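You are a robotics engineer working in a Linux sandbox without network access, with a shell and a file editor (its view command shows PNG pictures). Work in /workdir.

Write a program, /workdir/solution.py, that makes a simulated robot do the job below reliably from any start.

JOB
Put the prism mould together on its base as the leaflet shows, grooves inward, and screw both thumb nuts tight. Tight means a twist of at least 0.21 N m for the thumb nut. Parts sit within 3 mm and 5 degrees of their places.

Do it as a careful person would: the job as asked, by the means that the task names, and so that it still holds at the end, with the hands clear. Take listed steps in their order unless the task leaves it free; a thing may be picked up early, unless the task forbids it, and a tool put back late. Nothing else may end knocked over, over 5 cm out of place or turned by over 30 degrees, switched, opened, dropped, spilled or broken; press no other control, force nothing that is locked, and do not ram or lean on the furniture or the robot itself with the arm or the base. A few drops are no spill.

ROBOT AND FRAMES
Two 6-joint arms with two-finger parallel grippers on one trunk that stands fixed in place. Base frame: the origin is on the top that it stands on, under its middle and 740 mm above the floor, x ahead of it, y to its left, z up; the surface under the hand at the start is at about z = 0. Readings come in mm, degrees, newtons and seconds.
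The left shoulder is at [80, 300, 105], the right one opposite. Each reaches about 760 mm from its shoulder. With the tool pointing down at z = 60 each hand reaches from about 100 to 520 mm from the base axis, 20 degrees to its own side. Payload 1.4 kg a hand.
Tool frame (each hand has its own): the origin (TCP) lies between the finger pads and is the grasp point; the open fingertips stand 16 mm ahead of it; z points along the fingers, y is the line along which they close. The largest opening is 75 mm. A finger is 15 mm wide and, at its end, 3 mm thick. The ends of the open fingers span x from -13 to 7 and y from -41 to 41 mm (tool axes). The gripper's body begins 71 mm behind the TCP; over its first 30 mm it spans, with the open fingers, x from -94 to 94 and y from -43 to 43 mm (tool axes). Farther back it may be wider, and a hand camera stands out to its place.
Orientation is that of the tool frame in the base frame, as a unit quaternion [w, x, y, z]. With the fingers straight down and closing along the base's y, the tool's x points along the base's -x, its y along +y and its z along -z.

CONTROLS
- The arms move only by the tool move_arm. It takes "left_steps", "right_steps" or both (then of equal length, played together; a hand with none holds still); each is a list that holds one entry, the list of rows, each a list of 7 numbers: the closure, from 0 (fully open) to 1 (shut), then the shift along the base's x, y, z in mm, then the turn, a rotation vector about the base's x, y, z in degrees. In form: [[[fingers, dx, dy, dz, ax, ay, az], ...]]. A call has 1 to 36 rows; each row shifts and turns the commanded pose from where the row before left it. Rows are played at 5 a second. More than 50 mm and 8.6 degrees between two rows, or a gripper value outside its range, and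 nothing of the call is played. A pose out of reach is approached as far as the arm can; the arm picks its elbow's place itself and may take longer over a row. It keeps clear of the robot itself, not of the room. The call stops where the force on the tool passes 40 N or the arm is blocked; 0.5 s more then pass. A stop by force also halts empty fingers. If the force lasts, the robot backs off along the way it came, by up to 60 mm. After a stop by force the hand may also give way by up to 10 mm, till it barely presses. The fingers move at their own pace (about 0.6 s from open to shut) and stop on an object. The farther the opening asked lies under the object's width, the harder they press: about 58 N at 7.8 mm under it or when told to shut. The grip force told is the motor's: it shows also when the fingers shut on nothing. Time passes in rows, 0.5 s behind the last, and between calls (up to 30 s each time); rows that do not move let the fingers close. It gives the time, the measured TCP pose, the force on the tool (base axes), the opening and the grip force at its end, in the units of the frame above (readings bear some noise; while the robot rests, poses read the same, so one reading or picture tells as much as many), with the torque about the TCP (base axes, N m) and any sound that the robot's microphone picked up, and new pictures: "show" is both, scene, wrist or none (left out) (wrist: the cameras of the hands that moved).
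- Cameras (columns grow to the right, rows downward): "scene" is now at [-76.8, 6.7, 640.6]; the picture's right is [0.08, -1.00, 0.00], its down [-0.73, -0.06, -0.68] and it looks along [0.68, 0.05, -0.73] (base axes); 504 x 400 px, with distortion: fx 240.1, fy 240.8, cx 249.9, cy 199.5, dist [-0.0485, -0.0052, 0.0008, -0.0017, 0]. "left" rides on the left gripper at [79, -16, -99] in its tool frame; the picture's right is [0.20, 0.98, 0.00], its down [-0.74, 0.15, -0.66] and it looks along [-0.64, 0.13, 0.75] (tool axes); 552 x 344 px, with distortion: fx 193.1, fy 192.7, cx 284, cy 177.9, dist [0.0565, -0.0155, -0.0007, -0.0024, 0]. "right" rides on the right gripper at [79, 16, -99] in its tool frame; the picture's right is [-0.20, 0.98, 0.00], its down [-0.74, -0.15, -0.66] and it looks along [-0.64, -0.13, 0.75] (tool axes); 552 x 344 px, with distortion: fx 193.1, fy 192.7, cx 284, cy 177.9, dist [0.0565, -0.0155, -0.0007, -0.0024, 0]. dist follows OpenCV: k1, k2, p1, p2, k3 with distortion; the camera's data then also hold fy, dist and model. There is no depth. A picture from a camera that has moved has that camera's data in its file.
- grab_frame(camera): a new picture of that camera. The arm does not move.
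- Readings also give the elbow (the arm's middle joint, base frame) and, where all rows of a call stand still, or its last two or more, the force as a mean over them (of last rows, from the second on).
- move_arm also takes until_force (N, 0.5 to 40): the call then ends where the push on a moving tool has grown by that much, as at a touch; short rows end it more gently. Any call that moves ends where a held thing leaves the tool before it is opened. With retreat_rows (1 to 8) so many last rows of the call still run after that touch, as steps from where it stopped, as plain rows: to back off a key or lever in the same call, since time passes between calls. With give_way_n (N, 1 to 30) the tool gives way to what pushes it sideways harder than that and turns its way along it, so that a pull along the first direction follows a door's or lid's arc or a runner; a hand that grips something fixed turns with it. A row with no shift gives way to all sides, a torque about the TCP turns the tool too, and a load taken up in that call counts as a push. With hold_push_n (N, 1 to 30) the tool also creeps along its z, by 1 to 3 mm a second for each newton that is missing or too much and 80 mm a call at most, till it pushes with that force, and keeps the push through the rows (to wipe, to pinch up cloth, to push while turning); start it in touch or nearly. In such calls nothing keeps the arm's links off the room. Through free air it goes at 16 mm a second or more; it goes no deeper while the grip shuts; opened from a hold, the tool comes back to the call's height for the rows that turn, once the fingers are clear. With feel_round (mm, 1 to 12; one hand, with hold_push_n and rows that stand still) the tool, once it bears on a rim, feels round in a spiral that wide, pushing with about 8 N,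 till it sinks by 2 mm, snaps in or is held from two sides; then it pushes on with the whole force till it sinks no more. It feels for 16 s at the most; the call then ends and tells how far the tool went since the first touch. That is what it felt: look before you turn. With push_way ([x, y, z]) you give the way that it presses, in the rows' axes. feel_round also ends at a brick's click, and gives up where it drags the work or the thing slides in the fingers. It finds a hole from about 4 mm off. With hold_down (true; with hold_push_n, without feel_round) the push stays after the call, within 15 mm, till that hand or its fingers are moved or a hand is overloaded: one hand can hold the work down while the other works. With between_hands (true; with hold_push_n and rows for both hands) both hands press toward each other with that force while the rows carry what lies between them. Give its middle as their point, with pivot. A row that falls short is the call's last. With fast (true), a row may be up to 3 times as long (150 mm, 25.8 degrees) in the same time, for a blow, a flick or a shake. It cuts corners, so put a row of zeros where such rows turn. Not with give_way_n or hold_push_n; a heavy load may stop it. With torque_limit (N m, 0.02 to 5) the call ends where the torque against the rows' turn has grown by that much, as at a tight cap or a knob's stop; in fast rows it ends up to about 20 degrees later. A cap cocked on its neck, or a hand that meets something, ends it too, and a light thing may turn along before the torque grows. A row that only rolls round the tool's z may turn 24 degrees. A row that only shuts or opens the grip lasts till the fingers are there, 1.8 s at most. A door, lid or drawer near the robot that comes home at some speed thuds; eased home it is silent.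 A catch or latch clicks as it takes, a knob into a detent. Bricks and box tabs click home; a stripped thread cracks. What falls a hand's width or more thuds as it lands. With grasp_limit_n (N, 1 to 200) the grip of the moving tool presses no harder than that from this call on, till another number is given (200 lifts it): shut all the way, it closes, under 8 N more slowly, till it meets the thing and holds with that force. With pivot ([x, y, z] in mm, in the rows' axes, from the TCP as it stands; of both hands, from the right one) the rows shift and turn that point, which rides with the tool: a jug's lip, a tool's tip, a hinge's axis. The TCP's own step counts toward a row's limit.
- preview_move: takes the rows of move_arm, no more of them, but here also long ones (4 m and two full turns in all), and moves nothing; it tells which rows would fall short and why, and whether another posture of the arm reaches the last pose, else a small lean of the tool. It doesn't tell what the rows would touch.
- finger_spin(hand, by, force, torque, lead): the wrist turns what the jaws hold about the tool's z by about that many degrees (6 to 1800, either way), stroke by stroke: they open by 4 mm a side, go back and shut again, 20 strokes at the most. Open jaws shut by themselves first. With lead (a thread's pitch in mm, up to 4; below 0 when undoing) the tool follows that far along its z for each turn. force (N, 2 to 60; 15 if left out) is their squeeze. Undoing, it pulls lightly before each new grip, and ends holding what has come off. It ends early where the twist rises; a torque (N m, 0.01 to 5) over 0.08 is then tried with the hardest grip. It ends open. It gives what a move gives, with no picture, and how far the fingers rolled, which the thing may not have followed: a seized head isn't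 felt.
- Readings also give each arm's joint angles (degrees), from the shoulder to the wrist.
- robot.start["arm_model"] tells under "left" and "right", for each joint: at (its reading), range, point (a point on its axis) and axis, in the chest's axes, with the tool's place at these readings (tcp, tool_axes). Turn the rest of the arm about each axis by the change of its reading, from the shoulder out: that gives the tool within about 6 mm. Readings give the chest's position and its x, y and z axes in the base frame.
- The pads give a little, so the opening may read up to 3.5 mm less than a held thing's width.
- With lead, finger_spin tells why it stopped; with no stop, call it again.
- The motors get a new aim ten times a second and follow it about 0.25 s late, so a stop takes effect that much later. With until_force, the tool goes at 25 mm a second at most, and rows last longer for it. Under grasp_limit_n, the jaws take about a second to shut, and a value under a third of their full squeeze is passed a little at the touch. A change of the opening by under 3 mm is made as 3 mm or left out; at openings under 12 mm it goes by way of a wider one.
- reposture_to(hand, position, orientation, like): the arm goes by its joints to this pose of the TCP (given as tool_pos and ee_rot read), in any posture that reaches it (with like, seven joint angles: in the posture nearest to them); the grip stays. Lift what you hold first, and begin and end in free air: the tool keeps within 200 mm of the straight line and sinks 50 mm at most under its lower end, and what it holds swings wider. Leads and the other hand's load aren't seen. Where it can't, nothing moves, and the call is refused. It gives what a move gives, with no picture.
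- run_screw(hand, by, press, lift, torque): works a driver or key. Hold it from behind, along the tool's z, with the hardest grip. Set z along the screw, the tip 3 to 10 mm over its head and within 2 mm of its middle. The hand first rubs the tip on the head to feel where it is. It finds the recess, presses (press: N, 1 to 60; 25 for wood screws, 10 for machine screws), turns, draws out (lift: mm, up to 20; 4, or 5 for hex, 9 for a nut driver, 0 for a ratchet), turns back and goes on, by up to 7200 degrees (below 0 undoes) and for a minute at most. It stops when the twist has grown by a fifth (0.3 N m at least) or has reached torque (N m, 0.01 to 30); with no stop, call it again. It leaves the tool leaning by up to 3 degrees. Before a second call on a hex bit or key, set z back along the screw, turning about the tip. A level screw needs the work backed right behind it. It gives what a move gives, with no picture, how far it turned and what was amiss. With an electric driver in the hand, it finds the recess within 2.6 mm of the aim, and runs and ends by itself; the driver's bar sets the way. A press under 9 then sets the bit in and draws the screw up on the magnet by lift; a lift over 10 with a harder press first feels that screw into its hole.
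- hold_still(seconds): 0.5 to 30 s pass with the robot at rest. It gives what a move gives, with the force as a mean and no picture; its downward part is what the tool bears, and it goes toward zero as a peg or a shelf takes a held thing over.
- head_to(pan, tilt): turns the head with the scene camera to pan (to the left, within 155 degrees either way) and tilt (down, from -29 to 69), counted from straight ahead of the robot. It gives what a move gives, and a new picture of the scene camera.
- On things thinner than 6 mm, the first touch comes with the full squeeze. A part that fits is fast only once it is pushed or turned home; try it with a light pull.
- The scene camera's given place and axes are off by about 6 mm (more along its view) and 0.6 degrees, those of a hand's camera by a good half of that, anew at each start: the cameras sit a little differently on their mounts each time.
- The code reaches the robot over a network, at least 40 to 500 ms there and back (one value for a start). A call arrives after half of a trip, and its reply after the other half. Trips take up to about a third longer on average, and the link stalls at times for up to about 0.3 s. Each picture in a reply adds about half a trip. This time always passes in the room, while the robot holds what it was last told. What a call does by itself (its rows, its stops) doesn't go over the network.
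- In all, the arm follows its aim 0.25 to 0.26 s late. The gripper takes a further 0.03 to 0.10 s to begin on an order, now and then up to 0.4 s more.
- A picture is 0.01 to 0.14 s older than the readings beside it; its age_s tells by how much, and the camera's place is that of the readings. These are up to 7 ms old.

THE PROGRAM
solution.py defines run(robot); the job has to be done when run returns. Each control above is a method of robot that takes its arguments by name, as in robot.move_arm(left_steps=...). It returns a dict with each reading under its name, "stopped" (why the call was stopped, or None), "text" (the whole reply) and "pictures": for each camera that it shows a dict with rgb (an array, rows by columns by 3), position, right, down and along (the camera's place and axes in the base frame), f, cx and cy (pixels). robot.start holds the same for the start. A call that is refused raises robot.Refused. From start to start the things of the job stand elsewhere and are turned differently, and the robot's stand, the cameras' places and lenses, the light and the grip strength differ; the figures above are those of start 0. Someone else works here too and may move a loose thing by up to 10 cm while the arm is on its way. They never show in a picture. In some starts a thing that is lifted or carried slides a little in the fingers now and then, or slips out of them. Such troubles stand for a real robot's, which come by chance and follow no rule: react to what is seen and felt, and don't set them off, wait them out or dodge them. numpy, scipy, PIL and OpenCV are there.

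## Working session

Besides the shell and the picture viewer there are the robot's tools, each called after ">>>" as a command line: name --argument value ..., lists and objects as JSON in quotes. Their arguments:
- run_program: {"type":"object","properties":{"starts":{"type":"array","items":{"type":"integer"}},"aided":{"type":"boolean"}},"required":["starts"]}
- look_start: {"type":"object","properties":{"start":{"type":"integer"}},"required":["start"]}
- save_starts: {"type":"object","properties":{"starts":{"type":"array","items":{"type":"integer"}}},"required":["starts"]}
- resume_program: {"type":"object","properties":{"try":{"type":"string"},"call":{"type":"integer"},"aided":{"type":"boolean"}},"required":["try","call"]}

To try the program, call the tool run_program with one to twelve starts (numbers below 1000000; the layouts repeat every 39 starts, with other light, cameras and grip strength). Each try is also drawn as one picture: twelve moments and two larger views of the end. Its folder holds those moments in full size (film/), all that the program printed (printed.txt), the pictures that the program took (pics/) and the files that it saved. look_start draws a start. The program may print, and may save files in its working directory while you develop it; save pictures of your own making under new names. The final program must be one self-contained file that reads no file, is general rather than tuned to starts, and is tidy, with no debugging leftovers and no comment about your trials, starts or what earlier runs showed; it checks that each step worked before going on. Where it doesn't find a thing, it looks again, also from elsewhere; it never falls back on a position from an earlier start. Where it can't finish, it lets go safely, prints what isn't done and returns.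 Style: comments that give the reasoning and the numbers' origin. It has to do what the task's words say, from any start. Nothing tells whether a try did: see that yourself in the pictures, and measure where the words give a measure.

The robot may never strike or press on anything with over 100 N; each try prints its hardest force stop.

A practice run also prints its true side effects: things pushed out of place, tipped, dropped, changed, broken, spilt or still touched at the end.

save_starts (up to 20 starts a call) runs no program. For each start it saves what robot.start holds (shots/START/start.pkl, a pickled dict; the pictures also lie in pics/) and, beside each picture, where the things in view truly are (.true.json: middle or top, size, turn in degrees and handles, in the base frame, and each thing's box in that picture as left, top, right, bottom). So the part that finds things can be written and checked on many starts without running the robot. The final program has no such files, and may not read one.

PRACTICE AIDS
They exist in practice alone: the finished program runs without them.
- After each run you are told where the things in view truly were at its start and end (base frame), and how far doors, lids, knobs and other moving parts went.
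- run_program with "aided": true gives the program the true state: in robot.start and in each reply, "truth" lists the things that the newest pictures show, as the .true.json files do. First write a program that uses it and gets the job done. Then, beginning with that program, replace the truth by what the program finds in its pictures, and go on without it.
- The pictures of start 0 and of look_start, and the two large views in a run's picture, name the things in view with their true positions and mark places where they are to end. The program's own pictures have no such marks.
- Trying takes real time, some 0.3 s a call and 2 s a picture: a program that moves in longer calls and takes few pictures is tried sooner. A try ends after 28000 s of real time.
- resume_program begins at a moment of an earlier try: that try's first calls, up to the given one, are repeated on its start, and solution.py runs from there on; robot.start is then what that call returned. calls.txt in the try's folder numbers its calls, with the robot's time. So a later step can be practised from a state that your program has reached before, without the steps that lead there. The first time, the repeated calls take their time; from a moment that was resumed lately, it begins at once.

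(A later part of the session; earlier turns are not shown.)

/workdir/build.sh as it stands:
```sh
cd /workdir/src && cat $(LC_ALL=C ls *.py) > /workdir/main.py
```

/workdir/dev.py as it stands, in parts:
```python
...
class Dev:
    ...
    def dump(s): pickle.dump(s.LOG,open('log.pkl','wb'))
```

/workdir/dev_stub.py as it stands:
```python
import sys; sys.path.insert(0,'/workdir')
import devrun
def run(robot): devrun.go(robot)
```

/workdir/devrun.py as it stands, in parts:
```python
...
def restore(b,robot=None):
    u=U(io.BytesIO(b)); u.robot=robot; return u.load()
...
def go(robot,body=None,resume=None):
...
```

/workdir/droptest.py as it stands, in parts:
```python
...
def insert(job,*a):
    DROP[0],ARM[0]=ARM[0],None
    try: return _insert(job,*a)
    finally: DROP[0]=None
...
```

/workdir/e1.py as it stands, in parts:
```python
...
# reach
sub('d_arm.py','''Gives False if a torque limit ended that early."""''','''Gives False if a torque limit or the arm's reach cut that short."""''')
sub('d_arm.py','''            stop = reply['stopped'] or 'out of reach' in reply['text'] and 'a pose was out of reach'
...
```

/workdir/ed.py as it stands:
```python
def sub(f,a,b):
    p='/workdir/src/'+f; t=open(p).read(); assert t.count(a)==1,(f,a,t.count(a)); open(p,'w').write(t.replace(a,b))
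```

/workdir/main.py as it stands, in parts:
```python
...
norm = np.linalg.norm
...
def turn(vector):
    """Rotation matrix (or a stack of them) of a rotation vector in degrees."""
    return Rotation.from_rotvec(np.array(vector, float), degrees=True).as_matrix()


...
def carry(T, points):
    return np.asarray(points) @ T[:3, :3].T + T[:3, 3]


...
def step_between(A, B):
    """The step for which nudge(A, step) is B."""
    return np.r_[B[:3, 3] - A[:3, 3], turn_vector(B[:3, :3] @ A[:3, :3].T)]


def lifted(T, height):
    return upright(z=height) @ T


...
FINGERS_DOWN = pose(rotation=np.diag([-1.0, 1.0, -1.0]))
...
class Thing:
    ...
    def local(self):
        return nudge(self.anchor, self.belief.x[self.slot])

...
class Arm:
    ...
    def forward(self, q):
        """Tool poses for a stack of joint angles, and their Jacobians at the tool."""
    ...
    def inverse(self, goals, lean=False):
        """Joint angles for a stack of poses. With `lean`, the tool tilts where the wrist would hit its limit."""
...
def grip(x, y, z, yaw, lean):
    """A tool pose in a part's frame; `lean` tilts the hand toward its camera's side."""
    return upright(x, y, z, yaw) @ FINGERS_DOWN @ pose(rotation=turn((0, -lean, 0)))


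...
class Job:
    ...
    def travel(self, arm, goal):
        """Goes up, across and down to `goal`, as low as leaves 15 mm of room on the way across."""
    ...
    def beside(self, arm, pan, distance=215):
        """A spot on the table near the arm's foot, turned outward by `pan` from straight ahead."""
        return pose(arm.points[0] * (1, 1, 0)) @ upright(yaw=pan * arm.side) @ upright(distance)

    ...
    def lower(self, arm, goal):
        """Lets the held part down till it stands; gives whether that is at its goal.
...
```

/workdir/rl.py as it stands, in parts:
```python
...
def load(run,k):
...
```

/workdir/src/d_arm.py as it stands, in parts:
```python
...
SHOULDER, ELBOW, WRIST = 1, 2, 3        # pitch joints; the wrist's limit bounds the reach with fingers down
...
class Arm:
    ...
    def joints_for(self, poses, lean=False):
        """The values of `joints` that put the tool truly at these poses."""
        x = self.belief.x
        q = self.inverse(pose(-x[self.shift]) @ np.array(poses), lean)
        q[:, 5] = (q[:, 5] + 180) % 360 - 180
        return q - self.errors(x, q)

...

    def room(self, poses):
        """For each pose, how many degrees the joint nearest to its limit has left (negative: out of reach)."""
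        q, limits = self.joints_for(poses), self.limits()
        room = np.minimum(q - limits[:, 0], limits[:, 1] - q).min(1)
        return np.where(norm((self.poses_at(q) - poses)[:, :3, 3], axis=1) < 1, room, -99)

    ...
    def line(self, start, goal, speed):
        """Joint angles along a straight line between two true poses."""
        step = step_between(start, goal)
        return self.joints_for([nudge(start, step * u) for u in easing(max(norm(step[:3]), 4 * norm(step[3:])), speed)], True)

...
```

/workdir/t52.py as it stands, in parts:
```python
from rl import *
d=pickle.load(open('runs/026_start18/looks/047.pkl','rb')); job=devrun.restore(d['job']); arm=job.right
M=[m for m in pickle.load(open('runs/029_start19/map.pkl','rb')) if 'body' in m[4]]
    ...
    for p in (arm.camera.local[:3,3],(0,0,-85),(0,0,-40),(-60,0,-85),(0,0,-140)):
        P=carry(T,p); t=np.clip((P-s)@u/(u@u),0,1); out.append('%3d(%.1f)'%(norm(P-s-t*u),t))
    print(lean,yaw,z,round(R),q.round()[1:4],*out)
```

```bash
cd /workdir; cat sm.sh rl.py; cat devrun.py; grep -n "STEP\|Trouble\|choose\|STOP" runs/028_start58/dev.txt | tail -50
```

```text
for d in runs/$1_start*; do f=$d/dev.txt; echo "== $d entered: $(awk '/^STEP/{if(n)printf "%s%d ",k,n; n=0; k=substr($2,3,1)} /entered/{n++} END{printf "%s%d",k,n}' $f) | $(tail -1 $f | cut -c1-40)"; grep -B1 TIGHT $f | grep -v '^--' | awk '/twist/{t=$2} /TIGHT/{printf "%s %d:%s  ",$2,$3,t} END{print ""}'; grep -n "Trouble\|Not done\|Traceback\|jolt" $f | cut -c1-110; done
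"""reload a look"""
import sys,pickle,glob,numpy as np
sys.path.insert(0,'/workdir')
import devrun, main; from main import *; from dv import *; from builtins import print
main.print=lambda *a:None
def load(run,k):
    d=pickle.load(open(f'runs/{run}/looks/%03d.pkl'%k,'rb')); job=devrun.restore(d['job'])
    arm=getattr(job,d['arm'])
    pic=dict(f=d['focal'][0],fy=d['focal'][1],cx=d['centre'][0]+.5,cy=d['centre'][1]+.5,dist=d['dist'],rgb=cv2.imdecode(d['rgb'],1))
    view=View(pic,arm.camera,job.things)
    for piece in gripper_pieces(arm.opening): view.block(carry(inv(arm.camera.local),piece),3)
    groups=[[job.parts[i] if i>=0 else arm.fingers for i in g] for g in d['ids']]
    jolts={job.parts[i]:j for i,j in d['jolts'].items()}
    return d,job,arm,view,groups,jolts
def crop(view,wanted,box,k=5):
    view.last=lastfit(view,wanted); im=draw(view,k); x0,y0,x1,y1=box
    return im[y0*k:y1*k,x0*k:x1*k]
"""dev wrapper: logging, truth"""
import main, pickle, time, traceback, re, os, copy, sys, io, builtins
from main import *
from dv import *
LOG=[None]; OUT=[]
def log(*a):
    s=' '.join(map(str,a)); LOG[0].write(s+'\n'); LOG[0].flush()
    if re.match('Trouble|Not done|Traceback',s): builtins.print('c%d'%JOB[0].robot.n,s[:150] if s[:5]!='Trace' else s[-500:])
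main.print=log
class Rec:
    def __init__(s,r): s._r=r; s.start=r.start; s.Refused=r.Refused; s.n=0; s.truth=r.start.get('truth'); s.t=0; s.log=[]
    def __getattr__(s,k):
        f=getattr(s._r,k)
        def g(**kw):
            job=JOB[0]
            if k=='move_arm' and DROP[0] is not None:
                name=[a for a in kw if a.endswith('_steps')][0]; rows=kw[name][0]; arm=getattr(job,name[:-6])
                if arm.held and len(rows)>2:
                    if DROP[0]>=len(rows): DROP[0]-=len(rows)
                    else:
                        n=DROP[0]; DROP[0]=None; c=1-(arm.opening+9)/75
                        rows=(rows[:n]+[[c,*r[1:]] for r in rows[n:n+3]])[:35]+[[c,0,0,0,0,0,0]]
                        f(**{name:[rows]}); s.n+=1; r=f(**{name:[[[1,0,0,0,0,0,0]]*3]}); s.n+=1
                        log('FORCED DROP',arm.held.kind,n)
                        return dict(r,stopped='the held thing left the tool (forced)')
            r=f(**kw); s.n+=1; s.t=r.get('t',s.t)
            if r.get('truth'): s.truth=r['truth']
            s.log.append((k,kw,{a:b for a,b in r.items() if a!='pictures'}))
            t=[l for l in r['text'].split('\n') if not re.match(r'(t:|left_|right_|chest|head|left joints|right joints|picture|truth|stops so far)',l)]
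            if t and k!='grab_frame': log('   TEXT',s.n,k,str(t)[:400])
            return r
        return g
N=[0]; JOB=[None]; DROP=[None]
class P(pickle.Pickler):
    def persistent_id(s,o):
        if isinstance(o,Rec): return 'robot'
        if isinstance(o,Shape):
            for k,v in SHAPES.items():
                if v is o: return k
        if isinstance(o,dict) and 'rgb' in o and 'along' in o: return 'none'
class U(pickle.Unpickler):
    robot=None
    def persistent_load(s,k): return s.robot if k=='robot' else SHAPES.get(k)
def snapshot(job):
    f=io.BytesIO(); P(f).dump(job); return f.getvalue()
def restore(b,robot=None):
    u=U(io.BytesIO(b)); u.robot=robot; return u.load()
_correct=View.correct
def correct(self,groups,*a,**k):
    job=JOB[0]; wanted=[t for g in groups for t in g]
    if job is None: return _correct(self,groups,*a,**k)
    n=N[0]; N[0]+=1; arm=self.camera.parent; ix=lambda t: job.parts.index(t) if t in job.parts else -1
    pickle.dump(dict(job=snapshot(job),arm=arm and arm.name,ids=[[ix(t) for t in g] for g in groups],jolts={ix(t):j for t,j in dict((a and a[0]) or {}).items()},rgb=cv2.imencode('.png',self.rgb)[1],focal=self.focal,centre=self.centre,dist=self.dist,call=job.robot.n,truth=job.robot.truth),open('looks/%03d.pkl'%n,'wb'))
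    pre=self.camera.pose; f=_correct(self,groups,*a,**k); d=step_between(pre,self.camera.pose)
    if wanted:
        self.last=lastfit(self,wanted); cv2.imwrite('looks/%03d.jpg'%n,draw(self,2)[...,::-1],[1,90])
    log('    [%d c%d t%.0f %s] %s | %s'%(n,job.robot.n,job.robot.t,arm.name[0] if arm else 's',d.round(1),' '.join('%s%d:%.2f'%(t.kind[0].upper() if t.parent is arm else t.kind[0],t.marks,t.match) for t in wanted if t.marks>9)))
    return f
View.correct=correct
_persist=Job.persist; K=[0]
def persist(self,action):
    pickle.dump(dict(job=snapshot(self),call=self.robot.n),open('looks/step_%d.pkl'%K[0],'wb')); log('CALL',self.robot.n,'t',self.robot.t,'step',K[0]); K[0]+=1
    _persist(self,action)
    log('   truth',[t for t in truth_things(self.robot.truth or []) if t[0]=='base' or abs(t[2]-60)<150])
Job.persist=persist
def go(robot,body=None,resume=None):
    os.makedirs('looks',exist_ok=True); r=Rec(robot); t0=time.time(); LOG[0]=open('dev.txt','w')
    try:
        if resume:
            d=pickle.load(open(resume,'rb')); job=restore(d['job'],r); r.n=d['call']
        else: job=Job(r)
        JOB[0]=job; (body or Job.assemble)(job)
    except Exception: log(traceback.format_exc())
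    pickle.dump(r.log,open('log.pkl','wb'))
    log('real s',time.time()-t0,'cpu',time.process_time())

def seed(job):
    p=job.robot.start['left_tool_pos']+job.robot.start['right_tool_pos']; return int(sum(abs(a)*10*(i+1) for i,a in enumerate(p)))
431:Trouble: stopped in row 36 (right hand): the arm was blocked; the commanded pose is now the measured one
439:STEP ('nut', 1)
440:choose left nut 0 1093.020773910202 0.8292031077441169
441:choose right nut 0 0.006664936451932437 1093.0353494959986
442:choose left nut 4 467.18260820454555 3.9464672348459575
443:choose right nut 1 0.014043568057892895 0.045053498622204396
445:STOP right None [0.01, 0.02, -0.07] [-24.8, -47.6, 0.0, 131.3, 74.5, 86.2, -1.5]
446:Trouble: a pose is out of reach
454:STEP ('nut', 1)
455:choose left nut 0 1093.0193439019822 0.8127231883397792
456:choose right nut 0 0.009325961308433545 1093.035930765718
457:choose left nut 4 468.955589531441 3.968511571696671
458:choose right nut 2 0.03837585705121778 0.04559396421548552
460:STOP right None [0.05, 0.08, -0.02] [-27.7, -52.5, 0.0, 131.7, 72.8, 84.6, -1.6]
461:Trouble: a pose is out of reach
469:STEP ('nut', 1)
470:choose left nut 0 1093.021083994118 0.800146800003698
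471:choose right nut 0 0.0069749967635001076 1093.0357403437858
472:choose left nut 4 466.72845176407213 3.9758256258693763
473:choose right nut 3 0.014199462458790797 0.2552753632101017
477:STOP right None [1.15, 2.24, 0.03] [-21.7, -1.4, 0.0, 130.6, 73.1, 89.8, 1.1]
478:Trouble: a pose is out of reach
486:STEP ('nut', 1)
487:choose left nut 0 1093.0192097467475 0.8036720680934573
488:choose right nut 0 0.007827008284799254 1093.0353469465938
489:choose left nut 4 469.1627149872654 4.006612363325521
490:choose right nut 0 0.00782700828479982 0.03381587275190931
492:STOP right stopped in row 9 (right hand): the arm was blocked; the commanded pose is now the measured one [0.46, 1.14, -0.01] [-22.1, -21.3, 0.0, 130.3, 77.0, 89.2, 0.5]
493:Trouble: stopped in row 9 (right hand): the arm was blocked; the commanded pose is now the measured one
501:STEP ('nut', 1)
502:choose left nut 0 1093.0134534180706 0.807278256870847
503:choose right nut 0 0.01255437958808276 1093.0363075764676
504:choose left nut 4 476.52851755550313 3.9973353257105706
505:choose right nut 1 0.0043727383928805 0.04530969941342331
507:STOP right None [-0.02, 0.02, 0.0] [-24.0, -47.0, 0.0, 131.6, 73.9, 87.3, -0.2]
508:Trouble: a pose is out of reach
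516:STEP ('nut', 1)
517:choose left nut 0 1093.015856957419 0.8126860523788032
518:choose right nut 0 0.010311020315119577 1093.0357248813857
519:choose left nut 4 473.4033049438325 4.015024637029981
520:choose right nut 2 0.03583577444629432 0.04593527807000603
522:STOP right None [-0.01, 0.06, -0.01] [-28.5, -51.0, 0.0, 131.9, 72.9, 84.4, -2.0]
523:Trouble: a pose is out of reach
531:STEP ('nut', 1)
532:choose left nut 0 1093.0193875806215 0.8166253339362696
533:choose right nut 0 0.007763015872519099 1093.0355468617531
534:choose left nut 4 468.85247798216096 4.031712680702851
535:choose right nut 3 0.014804565412137571 0.25563583142121044
539:STOP right None [1.04, 2.2, -0.06] [-21.5, -0.8, 0.0, 130.6, 72.7, 89.8, 1.4]
540:Trouble: a pose is out of reach
```

```bash
cd /workdir; cat e5.py; cat solution.py; python - <<'E'
import json,glob
for f in glob.glob('shots/19/pics/*scene*.true.json'):
    d=json.load(open(f))
    for t in (d if isinstance(d,list) else d.get('things',d)):
        if 'nut' in str(t)[:60] or 'collar' in str(t)[:60]: print(str(t)[:200])
E
ls shots/19/pics; sed -n 225,257p src/b_shapes.py
```

```text
from devrun import *
import builtins
def body(job):
    r=job.robot._r; arm=job.right; out=[]
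    job.travel(arm, lifted(job.beside(arm,20,240),150)@FINGERS_DOWN)
    T0=arm.forward(arm.aim)[0][0]; first=True
    for lean in (0,20,40,-20):
      for yaw in (0,45,90,-90,110):
        for z in (20,50,80,110,140,180):
            lo,hi=70,240; why=''
            while hi-lo>6:
                m=(lo+hi)/2; T=lifted(job.beside(arm,20,m),z)@grip(0,0,0,yaw,lean)
                t=r.preview_move(right_steps=[[[0,*step_between(T0,T).tolist()]]])['text']
                if first: builtins.print(t[:600]); first=False
                if 'short' in t and 'no row' not in t.lower(): lo=m; why=t
                else: hi=m
            out.append((lean,yaw,z,hi,why))
            pickle.dump(out,open('map.pkl','wb'))
import sys; sys.path.insert(0,'/workdir')
import devrun, e5
def run(robot): devrun.go(robot,e5.body)
{'name': 'spacer collar', 'centre': [283.0, -180.0, 16.0], 'size': [22.0, 22.0, 24.0], 'yaw': -90.0, 'tilt': 0, 'foot_top_z': [4.0, 28.0], 'box': [315, 188, 324, 198]}
{'name': 'spacer collar', 'centre': [283.0, -245.0, 16.0], 'size': [22.0, 22.0, 24.0], 'yaw': -90.0, 'tilt': 0, 'foot_top_z': [4.0, 28.0], 'box': [337, 189, 346, 200]}
{'name': 'thumb nut', 'centre': [283.0, -380.0, 12.0], 'size': [28.0, 28.0, 16.0], 'yaw': -90.0, 'tilt': 0, 'foot_top_z': [4.0, 20.0], 'box': [381, 193, 392, 202]}
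000_left.json
000_left.png
000_left.true.json
000_right.json
000_right.png
000_right.true.json
000_scene.json
000_scene.png
000_scene.true.json

# A finger is a wedge. In tool axes, with y counted outward from its pad: the chain of its outer
# front edge from the tip back, and the edge of the pad that lies away from the camera.
FINGER_FRONT = np.array([(6.35, 3.03, 13.42), (6.63, 7.5, -12.37), (6.8, 24.98, -54.55), (6.35, 25.22, -61.87)])
FINGER_BACK = np.array([(-8.18, -0.34, 11.34), (-56.4, 2.63, -42.4)])
FINGER_TIP = np.array([8.17, -0.31, 14.53])
FULL_OPENING = 75.0
HEEL = corners((-94, -60), (-45, 45), (-47, -70))       # behind the fingers, where the camera can't see it


def finger_shape(camera_side):
    """The outline of the fully open fingers; it shows the filter where the camera sits."""
    s = Shape(0.0)
    for v in (1, -1):
        tip, *front, back0, back1 = (np.vstack([FINGER_TIP, FINGER_FRONT, FINGER_BACK])
                                     + (0, FULL_OPENING / 2, 0)) * (1, v, 1)
        for a, b in list(zip(front, front[1:]))[:3 if v == camera_side else 2]:
            s.line(a + 0.1 * (b - a), a + 0.87 * (b - a), DARKER, (0, -v, 0))
        s.line(back0 + 0.05 * (back1 - back0), back0 + 0.7 * (back1 - back0), DARKER, (0, v, 0))
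        s.line(tip, front[0], DARKER, (0, 0, -1))
    return s.finish()


def gripper_pieces(opening):
    """Convex pieces that enclose the fingers, their carriages and the gripper's body."""
    w = opening / 2
    pieces = [corners((-94, -6), (-45, 45), (-70, -95)), corners((-70, 7), (-w - 26, w + 26), (-61, -72))]
    for v in (1, -1):
        tip, knee, shoulder, root = (corners((7, back), (v * w, v * (w + thick)), [z]) for back, thick, z in
                                     ((-8, 3, 16), (-29, 7.5, -12), (-66, 25, -54), (-70, 25, -62)))
        pieces += [np.vstack([tip, knee]), np.vstack([knee, shoulder, root])]
    return pieces
```

```bash
cd /workdir; grep -n "found" runs/028_start58/dev.txt | head -16; grep -n "found nut" runs/*_start19/dev.txt | head; cat t53.py
```

```text
3:found base [329.04  47.3    0.  ] -0.6 tilt [0. 0.]
4:found hopper [ 402.31 -284.81    3.99] -0.1 tilt [-0. -0.]
6:found plate [ 241.29 -285.18    3.97] -90.1 tilt [ 0. -0.]
8:found plate [244.86 326.04   4.03] -90.0 tilt [ 0. -0.]
9:found wall [295.14 321.55   4.  ] 89.9 tilt [ 0. -0.]
10:found wall [395.62 321.44   4.  ] 90.0 tilt [ 0. -0.]
11:found wall [345.42 329.65   4.  ] 89.9 tilt [ 0. -0.]
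12:found wall [453.7  296.16   4.  ] 94.2 tilt [ 0. -0.]
13:found nut [ 170.96 -352.11   -0.02] 0.2 tilt [0. 0.]
14:found nut [ 286.86 -385.39    3.99] -0.0 tilt [0. 0.]
15:found collar [ 287.85 -250.39    3.99] 0.1 tilt [-0. -0.]
16:found collar [ 287.81 -185.44    4.  ] 0.1 tilt [-0. -0.]
432:found base [328.88  48.59  -0.  ] -0.4 tilt [ 0. -0.]
433:found nut [ 171.53 -351.01   -0.02] 0.2 tilt [0. 0.]
447:found base [328.75  48.47  -0.  ] -0.4 tilt [ 0. -0.]
448:found nut [ 171.28 -351.37   -0.02] 0.2 tilt [0. 0.]
runs/019_start19/dev.txt:12:found nut [ 171.29 -346.28   -0.01] -0.1
runs/019_start19/dev.txt:13:found nut [ 287.94 -380.34    3.99] -0.0
runs/019_start19/dev.txt:165:found nut [ 173.5  -346.85   -0.01] -0.1
runs/019_start19/dev.txt:166:found nut [ 290.27 -380.49    3.99] 0.1
runs/019_start19/dev.txt:183:found nut [ 172.9  -346.99   -0.01] -0.1
runs/019_start19/dev.txt:184:found nut [ 289.5  -380.63    3.99] 0.0
runs/019_start19/dev.txt:210:found nut [ 172.91 -347.16   -0.01] -0.1
runs/019_start19/dev.txt:211:found nut [ 289.5  -380.81    3.99] 0.1
runs/019_start19/dev.txt:231:found nut [ 172.97 -347.34   -0.01] -0.1
runs/019_start19/dev.txt:232:found nut [ 289.56 -380.91    3.99] 0.1
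import json,glob,numpy as np,pickle,os,re
for s in range(39):
    T={}
    for f in glob.glob(f'shots/{s}/**/*.true.json',recursive=True):
        j=json.load(open(f)); 
        for t in (j if isinstance(j,list) else j.get('things',j)):
            if isinstance(t,dict) and 'centre' in t: T[(t['name'],tuple(t['centre']))]=t
    tr=[t for t in T.values() if t['name']=='hopper tray']; tl=[t for t in T.values() if t['name']=='wall tray']
    n={k:sum(k in t['name'].split()[-1] for t in T.values()) for k in('wall','plate','hopper','collar','nut')}
    odd=[(t['name'].split()[-1],[int(c) for c in t['centre']],int(t['yaw'])) for t in T.values() if t['name'].split()[-1] in n and int(t['yaw']) not in(-90,0)]
    b=[t for t in T.values() if t['name'].endswith('base')][0]
    print(s,'base',[int(c) for c in b['centre'][:2]],int(b['yaw']+90),'trayx',int(tr[0]['centre'][0]) if tr else None,odd,{k:v for k,v in n.items() if v!=dict(wall=4,plate=2,hopper=1,collar=2,nut=2)[k]})
```

View /workdir/shots/19/pics/000_scene.png

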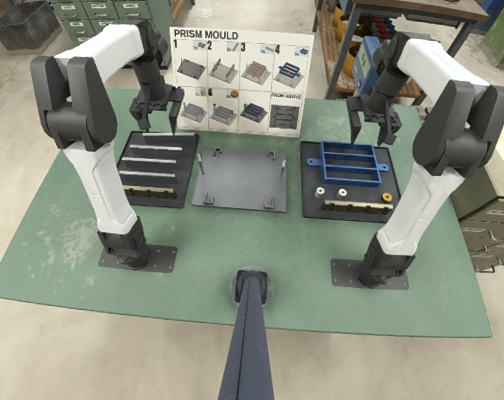

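```bash
cd /workdir; cat > e6.py <<'E'
from devrun import *
import builtins
def body(job):
    r=job.robot._r; arm=job.right; out=[]
    job.travel(arm, lifted(job.beside(arm,24,240),150)@FINGERS_DOWN)
    T0=arm.forward(arm.aim)[0][0]
    for lean in (0,-15,-30,-45):
      for yaw in (0,30,60,90,-60):
        for z in (16,24,45):
            lo,hi=80,176; why=''
            while hi-lo>2:
                m=(lo+hi)/2; T=lifted(job.beside(arm,24,m),z)@grip(0,0,0,yaw,lean)
                t=r.preview_move(right_steps=[[[0,*step_between(T0,T).tolist()]]])['text']
                if 'short' in t and 'no row' not in t.lower(): lo=m; why=t
                else: hi=m
            out.append((lean,yaw,z,hi,why))
            pickle.dump(out,open('map.pkl','wb'))
E
cat > solution.py <<'E'
import sys; sys.path.insert(0,'/workdir')
import devrun, e6
def run(robot): devrun.go(robot,e6.body)
E
```

```text
(no output)
```

>>> run_program --starts '[19]'

```text
start 19: the program ran to its end; ended at 46 s after 361 calls; force stops 0; side effects: none; picture: runs/030_start19/film.png
truly, at the start (base frame, mm): prism mould base middle [324.0, 52.0, 51.0], turned -90.0 degrees; mould wall middle [290.0, 326.0, 24.0], turned -90.0 degrees; mould wall middle [340.0, 334.0, 24.0], turned -90.0 degrees; mould wall middle [390.0, 326.0, 24.0], turned -90.0 degrees; mould wall middle [448.0, 301.0, 24.0], turned -86.0 degrees; grooved end plate middle [240.0, 330.0, 24.0], turned 0.0 degrees; grooved end plate middle [238.0, -280.0, 24.0], turned 0.0 degrees; filling hopper middle [398.0, -280.0, 18.0], turned -90.0 degrees; spacer collar middle [283.0, -180.0, 16.0], turned -90.0 degrees; spacer collar middle [283.0, -245.0, 16.0], turned -90.0 degrees; thumb nut middle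 [283.0, -380.0, 12.0], turned -90.0 degrees; wall tray middle [345.0, 330.0, 6.0], turned -90.0 degrees; hopper tray middle [345.0, -280.0, 6.0], turned -90.0 degrees; prism mould leaflet middle [603.0, 81.0, 133.0], turned -91.0 degrees
truly, at the end (base frame, mm): prism mould base middle [324.0, 52.0, 51.0], turned -90.0 degrees; mould wall middle [290.0, 326.0, 24.0], turned -90.0 degrees; mould wall middle [340.0, 334.0, 24.0], turned -90.0 degrees; mould wall middle [390.0, 326.0, 24.0], turned -90.0 degrees; mould wall middle [448.0, 301.0, 24.0], turned -86.0 degrees; grooved end plate middle [240.0, 330.0, 24.0], turned 0.0 degrees; grooved end plate middle [238.0, -280.0, 24.0], turned 0.0 degrees; filling hopper middle [398.0, -280.0, 18.0], turned -90.0 degrees; spacer collar middle [283.0, -180.0, 16.0], turned -90.0 degrees; spacer collar middle [283.0, -245.0, 16.0], turned -90.0 degrees; thumb nut middle [167.0, -347.0, 8.0], turned 5.0 degrees; thumb nut middle [283.0, -380.0, 12.0], turned -90.0 degrees; wall tray middle [345.0, 330.0, 6.0], turned -90.0 degrees; hopper tray middle [345.0, -280.0, 6.0], turned -90.0 degrees; prism mould leaflet middle [603.0, 81.0, 133.0], turned -91.0 degrees; chest of test sheets this monday drawer middle [375.0, -766.0, 24.0], slid to 0.0 (shut 0.0, open 260.0)
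truly, parts that move: chest of test sheets this monday drawer slides from 0 (shut) to 260 (open) mm: 0 at the start, 0 to 0 on the way, 0 at the end
```

```bash
cd /workdir; cat > t54.py <<'E'
from rl import *
import re
d=pickle.load(open('runs/026_start18/looks/047.pkl','rb')); job=devrun.restore(d['job']); arm=job.right
M=pickle.load(open('runs/030_start19/map.pkl','rb'))
def seg(q):
    pan=turn(arm.axes[0]*(q[0]-arm.home[0])); s=arm.points[0]+pan@(arm.points[1]-arm.points[0])
    return s,pan@turn(arm.axes[1]*(q[1]-arm.home[1]))@(arm.points[2]-arm.points[1])
print(arm.points[:3])
for lean,yaw,z,R,why in M:
    T=lifted(job.beside(arm,24,R),z)@grip(0,0,0,yaw,lean); q=arm.inverse(T[None])[0]; s,u=seg(q); out=[]
    for p in (arm.camera.local[:3,3],(0,0,-85),(0,0,16)):
        P=carry(T,p); t=np.clip((P-s)@u/(u@u),0,1); out.append('%3d(%.1f)'%(norm(P-s-t*u),t))
    print(lean,yaw,z,round(R),q.round(),*out,re.sub(r'\d+','#',why)[30:110].replace('\n',' '))
E
python t54.py
```

```text
[[  60.1 -299.8   64. ]
 [  80.1 -299.6  104.9]
 [ 195.1 -298.4  342.6]]
0 0 16 164 [-24.  -9. 138.  50.  90.  -0.]  72(0.0) 144(0.0) 178(0.0) ow # (row #: the arm would meet the robot's body; short by #.# mm and #.# degree
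0 0 24 161 [-24. -10. 137.  53.  90.  -0.]  71(0.0) 141(0.0) 171(0.0) ow # (row #: the arm would meet the robot's body; short by #.# mm and #.# degree
0 0 45 152 [-24. -14. 135.  59.  90.  -0.]  67(0.1) 134(0.0) 152(0.0) ow # (row #: the arm would meet the robot's body; short by #.# mm and #.# degree
0 30 16 156 [-18. -11. 140.  51.  90. -24.]  70(0.0) 136(0.0) 172(0.0) ow # (row #: the arm would meet the robot's body; short by #.# mm and #.# degree
0 30 24 155 [-18. -13. 139.  53.  90. -24.]  70(0.0) 135(0.0) 166(0.0) ow # (row #: the arm would meet the robot's body; short by #.# mm and #.# degree
0 30 45 148 [-17. -16. 137.  59.  90. -23.]  68(0.1) 130(0.0) 148(0.0) ow # (row #: the arm would meet the robot's body; short by #.# mm and #.# degree
0 60 16 114 [ -8. -26. 150.  56.  90. -44.]  75(0.0)  95(0.0) 141(0.0) ow # (row #: the arm would meet the robot's body; short by #.# mm and #.# degree
0 60 24 119 [ -9. -25. 147.  58.  90. -45.]  79(0.0)  99(0.0) 139(0.0) ow # (row #: the arm would meet the robot's body; short by #.# mm and #.# degree
0 60 45 119 [ -9. -27. 143.  64.  90. -45.]  84(0.1) 102(0.0) 125(0.0) ow # (row #: the arm would meet the robot's body; short by #.# mm and #.# degree
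0 90 16 125 [ -5. -29. 151.  58.  90. -71.] 120(0.0) 106(0.0) 149(0.0) ow # (row #: the arm would meet the robot's body; short by #.# mm and #.# degree
0 90 24 128 [ -5. -29. 149.  60.  90. -71.] 123(0.0) 109(0.0) 146(0.0) ow # (row #: the arm would meet the robot's body; short by #.# mm and #.# degree
0 90 45 130 [ -5. -30. 145.  65.  90. -71.] 128(0.0) 113(0.0) 134(0.0) ow # (row #: the arm would meet the robot's body; short by #.# mm and #.# degree
0 -60 16 116 [-39. -26. 149.  56.  90.  45.] 106(0.0)  96(0.0) 142(0.0) ow # (row #: the arm would meet the robot's body; short by #.# mm and #.# degree
0 -60 24 118 [-39. -26. 148.  58.  90.  45.] 108(0.0)  98(0.0) 138(0.0) ow # (row #: the arm would meet the robot's body; short by #.# mm and #.# degree
0 -60 45 118 [-39. -27. 144.  64.  90.  45.] 113(0.0) 101(0.0) 124(0.0) ow # (row #: the arm would meet the robot's body; short by #.# mm and #.# degree
-15 0 16 132 [-24.   1. 135.  60.  90.  -0.]  68(0.1) 134(0.0) 150(0.0) ow # (row #: the arm would meet the robot's body; short by #.# mm and #.# degree
-15 0 24 131 [-24.  -1. 134.  62.  90.  -0.]  67(0.1) 133(0.0) 143(0.0) ow # (row #: the arm would meet the robot's body; short by #.# mm and #.# degree
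-15 0 45 119 [-24.  -6. 133.  67.  90.  -0.]  60(0.2) 122(0.0) 121(0.0) ow # (row #: the arm would meet the robot's body; short by #.# mm and #.# degree
-15 30 16 137 [-13.  -0. 136.  59.  95. -18.]  70(0.1) 136(0.0) 154(0.0) ow # (row #: the arm would meet the robot's body; short by #.# mm and #.# degree
-15 30 24 134 [-12.  -2. 135.  61.  95. -18.]  68(0.1) 133(0.0) 146(0.0) ow # (row #: the arm would meet the robot's body; short by #.# mm and #.# degree
-15 30 45 122 [-12.  -7. 134.  67.  95. -17.]  61(0.2) 123(0.0) 124(0.0) ow # (row #: the arm would meet the robot's body; short by #.# mm and #.# degree
-15 60 16 98 [  4. -14. 147.  60.  98. -31.]  61(0.1)  92(0.0) 131(0.0) ow # (row #: the arm would meet the robot's body; short by #.# mm and #.# degree
-15 60 24 100 [  3. -15. 146.  62.  98. -32.]  63(0.1)  93(0.0) 125(0.0) ow # (row #: the arm would meet the robot's body; short by #.# mm and #.# degree
-15 60 45 104 [  3. -16. 141.  68.  98. -32.]  70(0.2) 100(0.0) 113(0.0) ow # (row #: the arm would meet the robot's body; short by #.# mm and #.# degree
-15 90 16 120 [ 11. -19. 150.  58. 102. -54.] 107(0.0) 104(0.0) 148(0.0) ow # (row #: the arm would meet the robot's body; short by #.# mm and #.# degree
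-15 90 24 124 [ 11. -19. 148.  60. 102. -54.] 110(0.1) 107(0.0) 144(0.0) ow # (row #: the arm would meet the robot's body; short by #.# mm and #.# degree
-15 90 45 125 [ 10. -21. 144.  65. 102. -55.] 115(0.1) 111(0.0) 132(0.0) ow # (row #: the arm would meet the robot's body; short by #.# mm and #.# degree
-15 -60 16 106 [-51. -12. 146.  59.  82.  33.]  98(0.0)  99(0.0) 135(0.0) ow # (row #: the arm would meet the robot's body; short by #.# mm and #.# degree
-15 -60 24 101 [-51. -15. 145.  62.  82.  32.]  96(0.1)  94(0.0) 126(0.0) ow # (row #: the arm would meet the robot's body; short by #.# mm and #.# degree
-15 -60 45 104 [-51. -16. 141.  68.  82.  32.] 102(0.1) 100(0.0) 113(0.0) ow # (row #: the arm would meet the robot's body; short by #.# mm and #.# degree
-30 0 16 104 [-24.  11. 133.  66.  90.  -0.]  63(0.2) 127(0.0) 127(0.0) ow # (row #: the arm would meet the robot's body; short by #.# mm and #.# degree
-30 0 24 100 [-24.   9. 133.  68.  90.  -0.]  59(0.2) 121(0.0) 118(0.0) ow # (row #: the arm would meet the robot's body; short by #.# mm and #.# degree
-30 0 45 92 [-24.   4. 133.  73.  90.  -0.]  54(0.2) 113(0.1)  97(0.0) ow # (row #: the arm would meet the robot's body; short by #.# mm and #.# degree
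-30 30 16 112 [ -8.  10. 133.  66.  97. -13.]  64(0.2) 130(0.0) 133(0.0) ow # (row #: the arm would meet the robot's body; short by #.# mm and #.# degree
-30 30 24 108 [ -8.   9. 133.  67.  97. -12.]  61(0.2) 126(0.0) 125(0.0) ow # (row #: the arm would meet the robot's body; short by #.# mm and #.# degree
-30 30 45 98 [ -7.   4. 133.  73.  97. -12.]  53(0.2) 115(0.1) 103(0.0) ow # (row #: the arm would meet the robot's body; short by #.# mm and #.# degree
-30 60 16 106 [  8.   4. 140.  63. 103. -24.]  67(0.1) 113(0.0) 134(0.0) ow # (row #: the arm would meet the robot's body; short by #.# mm and #.# degree
-30 60 24 102 [  9.   2. 140.  65. 103. -24.]  65(0.2) 110(0.0) 126(0.0) ow # (row #: the arm would meet the robot's body; short by #.# mm and #.# degree
-30 60 45 94 [ 10.  -3. 139.  71. 103. -23.]  59(0.2) 101(0.0) 105(0.0) ow # (row #: the arm would meet the robot's body; short by #.# mm and #.# degree
-30 90 16 112 [ 23.  -4. 148.  59. 110. -39.]  88(0.1) 102(0.0) 143(0.0) ow # (row #: the arm would meet the robot's body; short by #.# mm and #.# degree
-30 90 24 116 [ 22.  -5. 146.  61. 110. -40.]  92(0.1) 106(0.0) 141(0.0) ow # (row #: the arm would meet the robot's body; short by #.# mm and #.# degree
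-30 90 45 122 [ 21.  -8. 143.  67. 111. -41.] 100(0.2) 112(0.0) 132(0.0) ow # (row #: the arm would meet the robot's body; short by #.# mm and #.# degree
-30 -60 16 107 [-56.   4. 140.  63.  76.  25.]  99(0.1) 115(0.0) 135(0.0) ow # (row #: the arm would meet the robot's body; short by #.# mm and #.# degree
-30 -60 24 102 [-57.   2. 140.  65.  77.  24.]  96(0.2) 110(0.0) 126(0.0) ow # (row #: the arm would meet the robot's body; short by #.# mm and #.# degree
-30 -60 45 96 [-58.  -2. 138.  71.  77.  23.]  93(0.2) 104(0.0) 107(0.0) ow # (row #: the arm would meet the robot's body; short by #.# mm and #.# degree
-45 0 16 82 [-24.  23. 131.  71.  90.  -0.]  61(0.2) 123(0.1) 112(0.0) 
-45 0 24 82 [-24.  21. 131.  73.  90.  -0.]  60(0.2) 120(0.1) 104(0.0) 
-45 0 45 82 [-24.  17. 130.  78.  90.  -0.]  58(0.3) 115(0.1)  87(0.0) 
-45 30 16 84 [ -5.  22. 133.  70.  98.  -8.]  56(0.2) 122(0.1) 115(0.0) ow # (row #: the arm would meet the robot's body; short by #.# mm and #.# degree
-45 30 24 83 [ -5.  20. 133.  72.  98.  -8.]  54(0.2) 118(0.1) 107(0.0) ow # (row #: the arm would meet the robot's body; short by #.# mm and #.# degree
-45 30 45 84 [ -5.  16. 131.  77.  98.  -8.]  53(0.3) 115(0.1)  91(0.0) ow # (row #: the arm would meet the robot's body; short by #.# mm and #.# degree
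-45 60 16 96 [ 13.  19. 136.  67. 106. -17.]  63(0.2) 120(0.0) 126(0.0) ow # (row #: the arm would meet the robot's body; short by #.# mm and #.# degree
-45 60 24 95 [ 13.  17. 136.  69. 106. -17.]  61(0.2) 117(0.1) 119(0.0) ow # (row #: the arm would meet the robot's body; short by #.# mm and #.# degree
-45 60 45 89 [ 14.  13. 135.  75. 105. -16.]  55(0.3) 108(0.1) 100(0.0) ow # (row #: the arm would meet the robot's body; short by #.# mm and #.# degree
-45 90 16 96 [ 33.  12. 145.  62. 113. -25.]  66(0.1) 100(0.0) 134(0.0) ow # (row #: the arm would meet the robot's body; short by #.# mm and #.# degree
-45 90 24 101 [ 32.  11. 144.  65. 113. -26.]  69(0.2) 101(0.0) 131(0.0) ow # (row #: the arm would meet the robot's body; short by #.# mm and #.# degree
-45 90 45 113 [ 29.   7. 141.  70. 115. -28.]  80(0.2) 109(0.0) 126(0.0) ow # (row #: the arm would meet the robot's body; short by #.# mm and #.# degree
-45 -60 16 106 [-60.  20. 134.  68.  73.  18.]  99(0.2) 128(0.1) 132(0.0) ow # (row #: the arm would meet the robot's body; short by #.# mm and #.# degree
-45 -60 24 104 [-60.  19. 134.  70.  73.  18.]  97(0.2) 124(0.1) 125(0.0) ow # (row #: the arm would meet the robot's body; short by #.# mm and #.# degree
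-45 -60 45 98 [-61.  14. 134.  75.  74.  17.]  91(0.3) 115(0.1) 106(0.0) ow # (row #: the arm would meet the robot's body; short by #.# mm and #.# degree
```

```bash
cd /workdir; cp -r src old/src_v7; python - <<'E'
from ed import sub
sub('d_arm.py','''    def room(self, poses):
        """For each pose, how many degrees the joint nearest to its limit has left (negative: out of reach)."""
        q, limits = self.joints_for(poses), self.limits()
        room = np.minimum(q - limits[:, 0], limits[:, 1] - q).min(1)
''','''    def fold_gap(self, q):
        """For a stack of postures, the room between hand and upper arm.

        The robot keeps the camera about 68 mm, and the gripper's body 103 mm, from that link's middle line.
        """
        pan, pitch = (turn(np.outer(q[:, j] - self.home[j], self.axes[j])) for j in (0, SHOULDER))
        shoulder = self.points[0] + pan @ (self.points[SHOULDER] - self.points[0])
        link, T, gaps = pan @ pitch @ (self.points[ELBOW] - self.points[SHOULDER]), self.forward(q)[0], []
        for point, least in ((self.camera.local[:3, 3], 68), ((0, 0, -85), 103)):
            away = T[:, :3, :3] @ point + T[:, :3, 3] - shoulder
            share = ((away * link).sum(1) / (link ** 2).sum(1)).clip(0, 1)
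            gaps.append(norm(away - share[:, None] * link, axis=1) - least)
        return np.minimum(*gaps)

    def room(self, poses):
        """For each pose, about how many degrees the nearest joint has left to turn (negative: out of reach)."""
        q, limits = self.joints_for(poses), self.limits()
        room = np.c_[q - limits[:, 0], limits[:, 1] - q, self.fold_gap(q) / 3].min(1)
''')
E
sh build.sh; cp dev_stub.py solution.py; time python mock.py 19; grep "STEP\|choose\|Trouble\|Not done\|Trace" /tmp/m/dev.txt | cut -c1-100 | tail -50
```

```text
STEP ('plate', 1)
choose left plate 0 0.8155601227551718 0.2555722531518984
choose right plate 13 1093.1448651207195 4.49728889345401
STEP ('plate', -1)
choose left plate 12 1094.6056904795148 1.9751884315673132
choose right plate 12 0.661909536199029 0.3937537939368502
STEP ('wall', 75.0)
choose left wall 0 0.8372216747222658 0.5359645392128023
choose right wall 3 1093.3862435302772 0.4463420949036864
STEP ('wall', 25.0)
choose left wall 0 0.8386351043263315 0.4924260091434811
choose right wall 2 1093.2836938831094 0.3943895952989907
STEP ('wall', -25.0)
choose left wall 0 0.8047095185117175 0.43959610015868156
choose right wall 0 1093.199896936537 0.33480246074071407
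STEP ('wall', -75.0)
choose left wall 0 0.8103034770604087 0.3753846188987597
choose right wall 0 1093.240085671407 0.27686739012915795
STEP ('hopper', 0)
choose left hopper 0 1093.2862263876436 2.2358954955029113
choose right hopper 21 0.9206955103861395 2.114323999832468
STEP ('collar', -1)
choose left collar 0 544.2650402353859 79.7904770043125
choose right collar 0 0.018912905918813318 1.9568788542618125
STEP ('collar', 1)
choose left collar 0 1093.0258885383666 1.0429889079571868
choose right collar 0 0.030735677182015725 1093.0054631253
choose left collar 4 0.02485408285929601 0.03396318725881081
choose right collar 0 0.030735677182015725 0.02902012302704022
choose left collar 0 0.028989800922776695 1.0429889239472767
choose right collar 0 0.029115819427376934 1093.0054705845655
STEP ('nut', -1)
choose left nut 0 1093.0145017529271 76.52036296408266
choose right nut 0 0.005338407743876521 1.0381316010880326
STEP ('nut', 1)
choose left nut 0 1093.0020774738516 0.1679922346631906
choose right nut 0 6.584946212802951 1093.0055632638694
choose left nut 4 489.9230373991181 3.06740256395362
choose right nut 3 0.21093525043757672 0.024965845930287077
choose left nut 0 0.02906048734880987 0.16802121762142402
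choose right nut 0 0.029061761179311207 1093.0055694293649
real	0m12.282s
user	0m16.132s
sys	0m0.112s
```

```bash
cd /workdir; cat t47.py; grep -n "FORCED\|Trouble\|hunt\|found\|choose\|STEP\|Not done\|TRUE\|truth" runs/028_start27/dev.txt | cut -c1-170 | sed -n 14,110p
```

```text
from rl import *
import re,sys
for run in sys.argv[1:]:
  for f in sorted(glob.glob(f'runs/{run}_start*/dev.txt')):
    L=open(f).read().split('\n'); out=[]
    for i,l in enumerate(L):
        m=re.match(r'hunt (\w+) ([\d.]+) (.*)',l)
        if not m: continue
        j=next(j for j in range(i,len(L)) if 'HUNT' in L[j]); n=int(L[j].split()[1]); tr=eval(L[j][L[j].index('['):])
        fo=[x for x in L[i:j] if x.startswith('found')]
        if fo:
            p=np.array(re.search(r'\[(.*?)\]',fo[0]).group(1).split(),float)
            t=min(tr,key=lambda t:norm(np.array(t[0][:2])-p[:2])); e=norm(np.array(t[0][:2])-p[:2])
            out.append(f"{n}:{m[3].replace('fallen ','f.')} {float(m[2]):.0f} z{p[2]:.0f} "+('OK' if e<10 else 'BAD')+(f"(t{t[2]},z{t[0][2]:.0f})" if e<10 else ''))
        else: out.append(f"{n}:{m[1][0]}-{float(m[2]):.0f}")
    print(f[5:16],' | '.join(out))
20:choose left plate 0 0.8396840094572385 0.21768915087970309
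21:choose right plate 13 1093.1519157792427 5.120513301334892
30:FORCED DROP plate 21
32:Trouble: the held thing left the tool (forced)
33:found base [341.97  27.69  -0.  ] -3.4 tilt [0. 0.]
34:found hopper [ 398.03 -282.29    4.03] 0.3 tilt [-0. -0.]
36:found plate [ 237.04 -284.24    3.96] -89.7 tilt [ 0. -0.]
37:found wall [337.14 331.69   4.03] 90.3 tilt [ 0. -0.]
38:found wall [387.46 324.7    3.99] 90.5 tilt [ 0. -0.]
39:found wall [286.92 323.99   4.  ] 90.3 tilt [ 0. -0.]
40:found wall [437.3 332.1   4. ] 90.6 tilt [ 0. -0.]
41:found nut [ 282.97 -318.41    4.  ] 0.0 tilt [-0. -0.]
42:found nut [ 283.55 -383.21    4.  ] -0.0 tilt [ 0. -0.]
43:found collar [ 282.9  -247.74    4.  ] -0.0 tilt [-0. -0.]
44:found collar [ 282.73 -182.61    4.  ] 0.1 tilt [-0. -0.]
48:hunt plate 52.3 supine plate
49:found supine plate [322.36 192.49  14.41] -4.8 tilt [15.12  2.46]
52:hunt plate 100.0 None
54:STEP ('plate', 1)
55:choose left supine plate 1 55.336370817520404 0.9263304576692579
56:choose right supine plate 8 12.734799534726886 0.9097172815575476
57:choose left supine plate 15 37.976752335329756 0.7728945931999074
58:choose right supine plate 6 6.8778083785694015 1093.1532324091017
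68:choose left plate 0 1093.1057546975412 0.0
69:Trouble: no hand can take the plate
73:found base [342.43  27.65  -0.  ] -3.5 tilt [0. 0.]
74:found hopper [ 397.91 -282.59    4.03] 0.2 tilt [-0. -0.]
76:found plate [ 237.1  -283.16    4.  ] -89.8 tilt [ 0. -0.]
77:found wall [388.38 324.88   3.99] 90.3 tilt [ 0. -0.]
78:found wall [338.   332.32   4.01] 90.2 tilt [ 0. -0.]
79:found wall [438.36 332.46   4.  ] 90.5 tilt [ 0. -0.]
80:found wall [288.02 324.31   3.99] 90.0 tilt [ 0. -0.]
81:found nut [ 282.93 -318.2     4.  ] 0.0 tilt [-0. -0.]
82:found nut [ 283.23 -383.02    4.  ] 0.0 tilt [ 0. -0.]
83:found collar [ 282.91 -247.62    4.  ] -0.0 tilt [-0. -0.]
84:found collar [ 282.62 -182.48    4.  ] 0.0 tilt [-0. -0.]
86:Trouble: the base is not where it was expected
87:found base [342.76  27.65  -0.  ] -3.5 tilt [-0.  0.]
88:found hopper [ 398.12 -282.54    4.04] 0.3 tilt [-0. -0.]
90:found plate [ 237.26 -283.43    4.  ] -89.9 tilt [ 0. -0.]
91:found wall [388.89 324.28   4.  ] 90.3 tilt [ 0. -0.]
92:found wall [338.63 332.41   4.01] 90.1 tilt [ 0. -0.]
93:found wall [438.63 332.03   4.  ] 90.3 tilt [ 0. -0.]
94:found wall [288.1  323.54   4.02] 90.3 tilt [ 0. -0.]
95:found nut [ 283.05 -318.27    4.  ] -0.0 tilt [-0. -0.]
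96:found nut [ 283.5  -383.03    4.  ] 0.1 tilt [-0. -0.]
97:found collar [ 283.08 -247.68    4.  ] -0.0 tilt [-0. -0.]
98:found collar [ 282.94 -182.5     4.  ] 0.0 tilt [-0. -0.]
100:Trouble: the base is not where it was expected
101:found base [342.68  27.49  -0.  ] -3.5 tilt [-0.  0.]
102:found hopper [ 398.3  -282.69    4.02] 0.2 tilt [-0. -0.]
104:found plate [ 237.35 -282.91    4.04] -90.0 tilt [-0. -0.]
105:found wall [389.07 324.83   3.99] 90.0 tilt [ 0. -0.]
106:found wall [338.76 332.63   4.  ] 90.0 tilt [ 0. -0.]
107:found wall [438.66 331.95   4.01] 90.3 tilt [ 0. -0.]
108:found wall [288.59 324.13   4.  ] 89.9 tilt [ 0. -0.]
109:found nut [ 283.19 -318.3     4.  ] -0.0 tilt [-0. -0.]
110:found nut [ 283.5  -383.17    4.  ] 0.0 tilt [-0. -0.]
111:found collar [ 283.26 -247.72    4.  ] -0.0 tilt [-0. -0.]
112:found collar [ 282.95 -182.57    4.  ] 0.0 tilt [-0. -0.]
114:Trouble: the base is not where it was expected
115:found base [342.87  27.47  -0.  ] -3.5 tilt [-0.  0.]
116:found hopper [ 398.39 -282.82    4.  ] 0.2 tilt [-0. -0.]
118:found plate [ 237.4  -283.81    3.99] -90.0 tilt [-0. -0.]
119:found wall [339.34 332.53   4.  ] 90.2 tilt [ 0. -0.]
120:found wall [389.21 324.55   4.  ] 90.0 tilt [ 0. -0.]
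121:found wall [288.98 323.7    4.  ] 90.4 tilt [ 0. -0.]
122:found wall [438.94 332.26   4.02] 90.8 tilt [ 0. -0.]
123:found nut [ 283.27 -318.27    4.  ] 0.0 tilt [-0.  0.]
124:found nut [ 283.68 -383.15    4.  ] -0.1 tilt [ 0. -0.]
125:found collar [ 283.24 -247.75    4.  ] -0.0 tilt [-0. -0.]
126:found collar [ 283.22 -182.63    4.  ] 0.1 tilt [-0. -0.]
128:Trouble: the base is not where it was expected
129:found base [343.16  27.51  -0.  ] -3.5 tilt [0. 0.]
130:found hopper [ 398.38 -282.75    4.02] 0.2 tilt [-0. -0.]
132:found plate [ 237.5  -283.98    3.97] -89.9 tilt [-0. -0.]
133:found wall [389.53 324.32   4.  ] 90.2 tilt [ 0. -0.]
134:found wall [339.35 332.37   4.01] 90.2 tilt [ 0. -0.]
135:found wall [288.9  323.24   4.02] 90.3 tilt [ 0. -0.]
136:found wall [439.27 332.25   4.  ] 90.5 tilt [ 0. -0.]
137:found nut [ 283.22 -318.27    4.  ] -0.0 tilt [-0. -0.]
138:found nut [ 283.73 -383.2     3.99] -0.0 tilt [ 0. -0.]
139:found collar [ 283.3  -247.77    4.  ] -0.0 tilt [-0. -0.]
140:found collar [ 283.1  -182.63    4.  ] 0.0 tilt [-0. -0.]
142:Trouble: the base is not where it was expected
143:found base [343.43  27.37  -0.  ] -3.6 tilt [0. 0.]
144:found hopper [ 398.47 -282.86    4.02] 0.1 tilt [-0. -0.]
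146:found plate [ 237.37 -284.08    3.98] -89.9 tilt [-0. -0.]
147:found wall [339.23 331.92   4.02] 90.2 tilt [ 0. -0.]
148:found wall [389.57 325.3    3.99] 90.2 tilt [ 0. -0.]
149:found wall [289.2  324.29   3.99] 90.1 tilt [ 0. -0.]
150:found wall [439.18 331.91   4.02] 90.7 tilt [ 0. -0.]
151:found nut [ 283.33 -318.29    4.  ] 0.0 tilt [-0. -0.]
152:found nut [ 283.63 -383.32    4.  ] -0.0 tilt [-0. -0.]
153:found collar [ 283.3  -247.72    4.  ] -0.0 tilt [-0. -0.]
154:found collar [ 283.31 -182.71    4.  ] 0.1 tilt [-0. -0.]
156:Trouble: the base is not where it was expected
```

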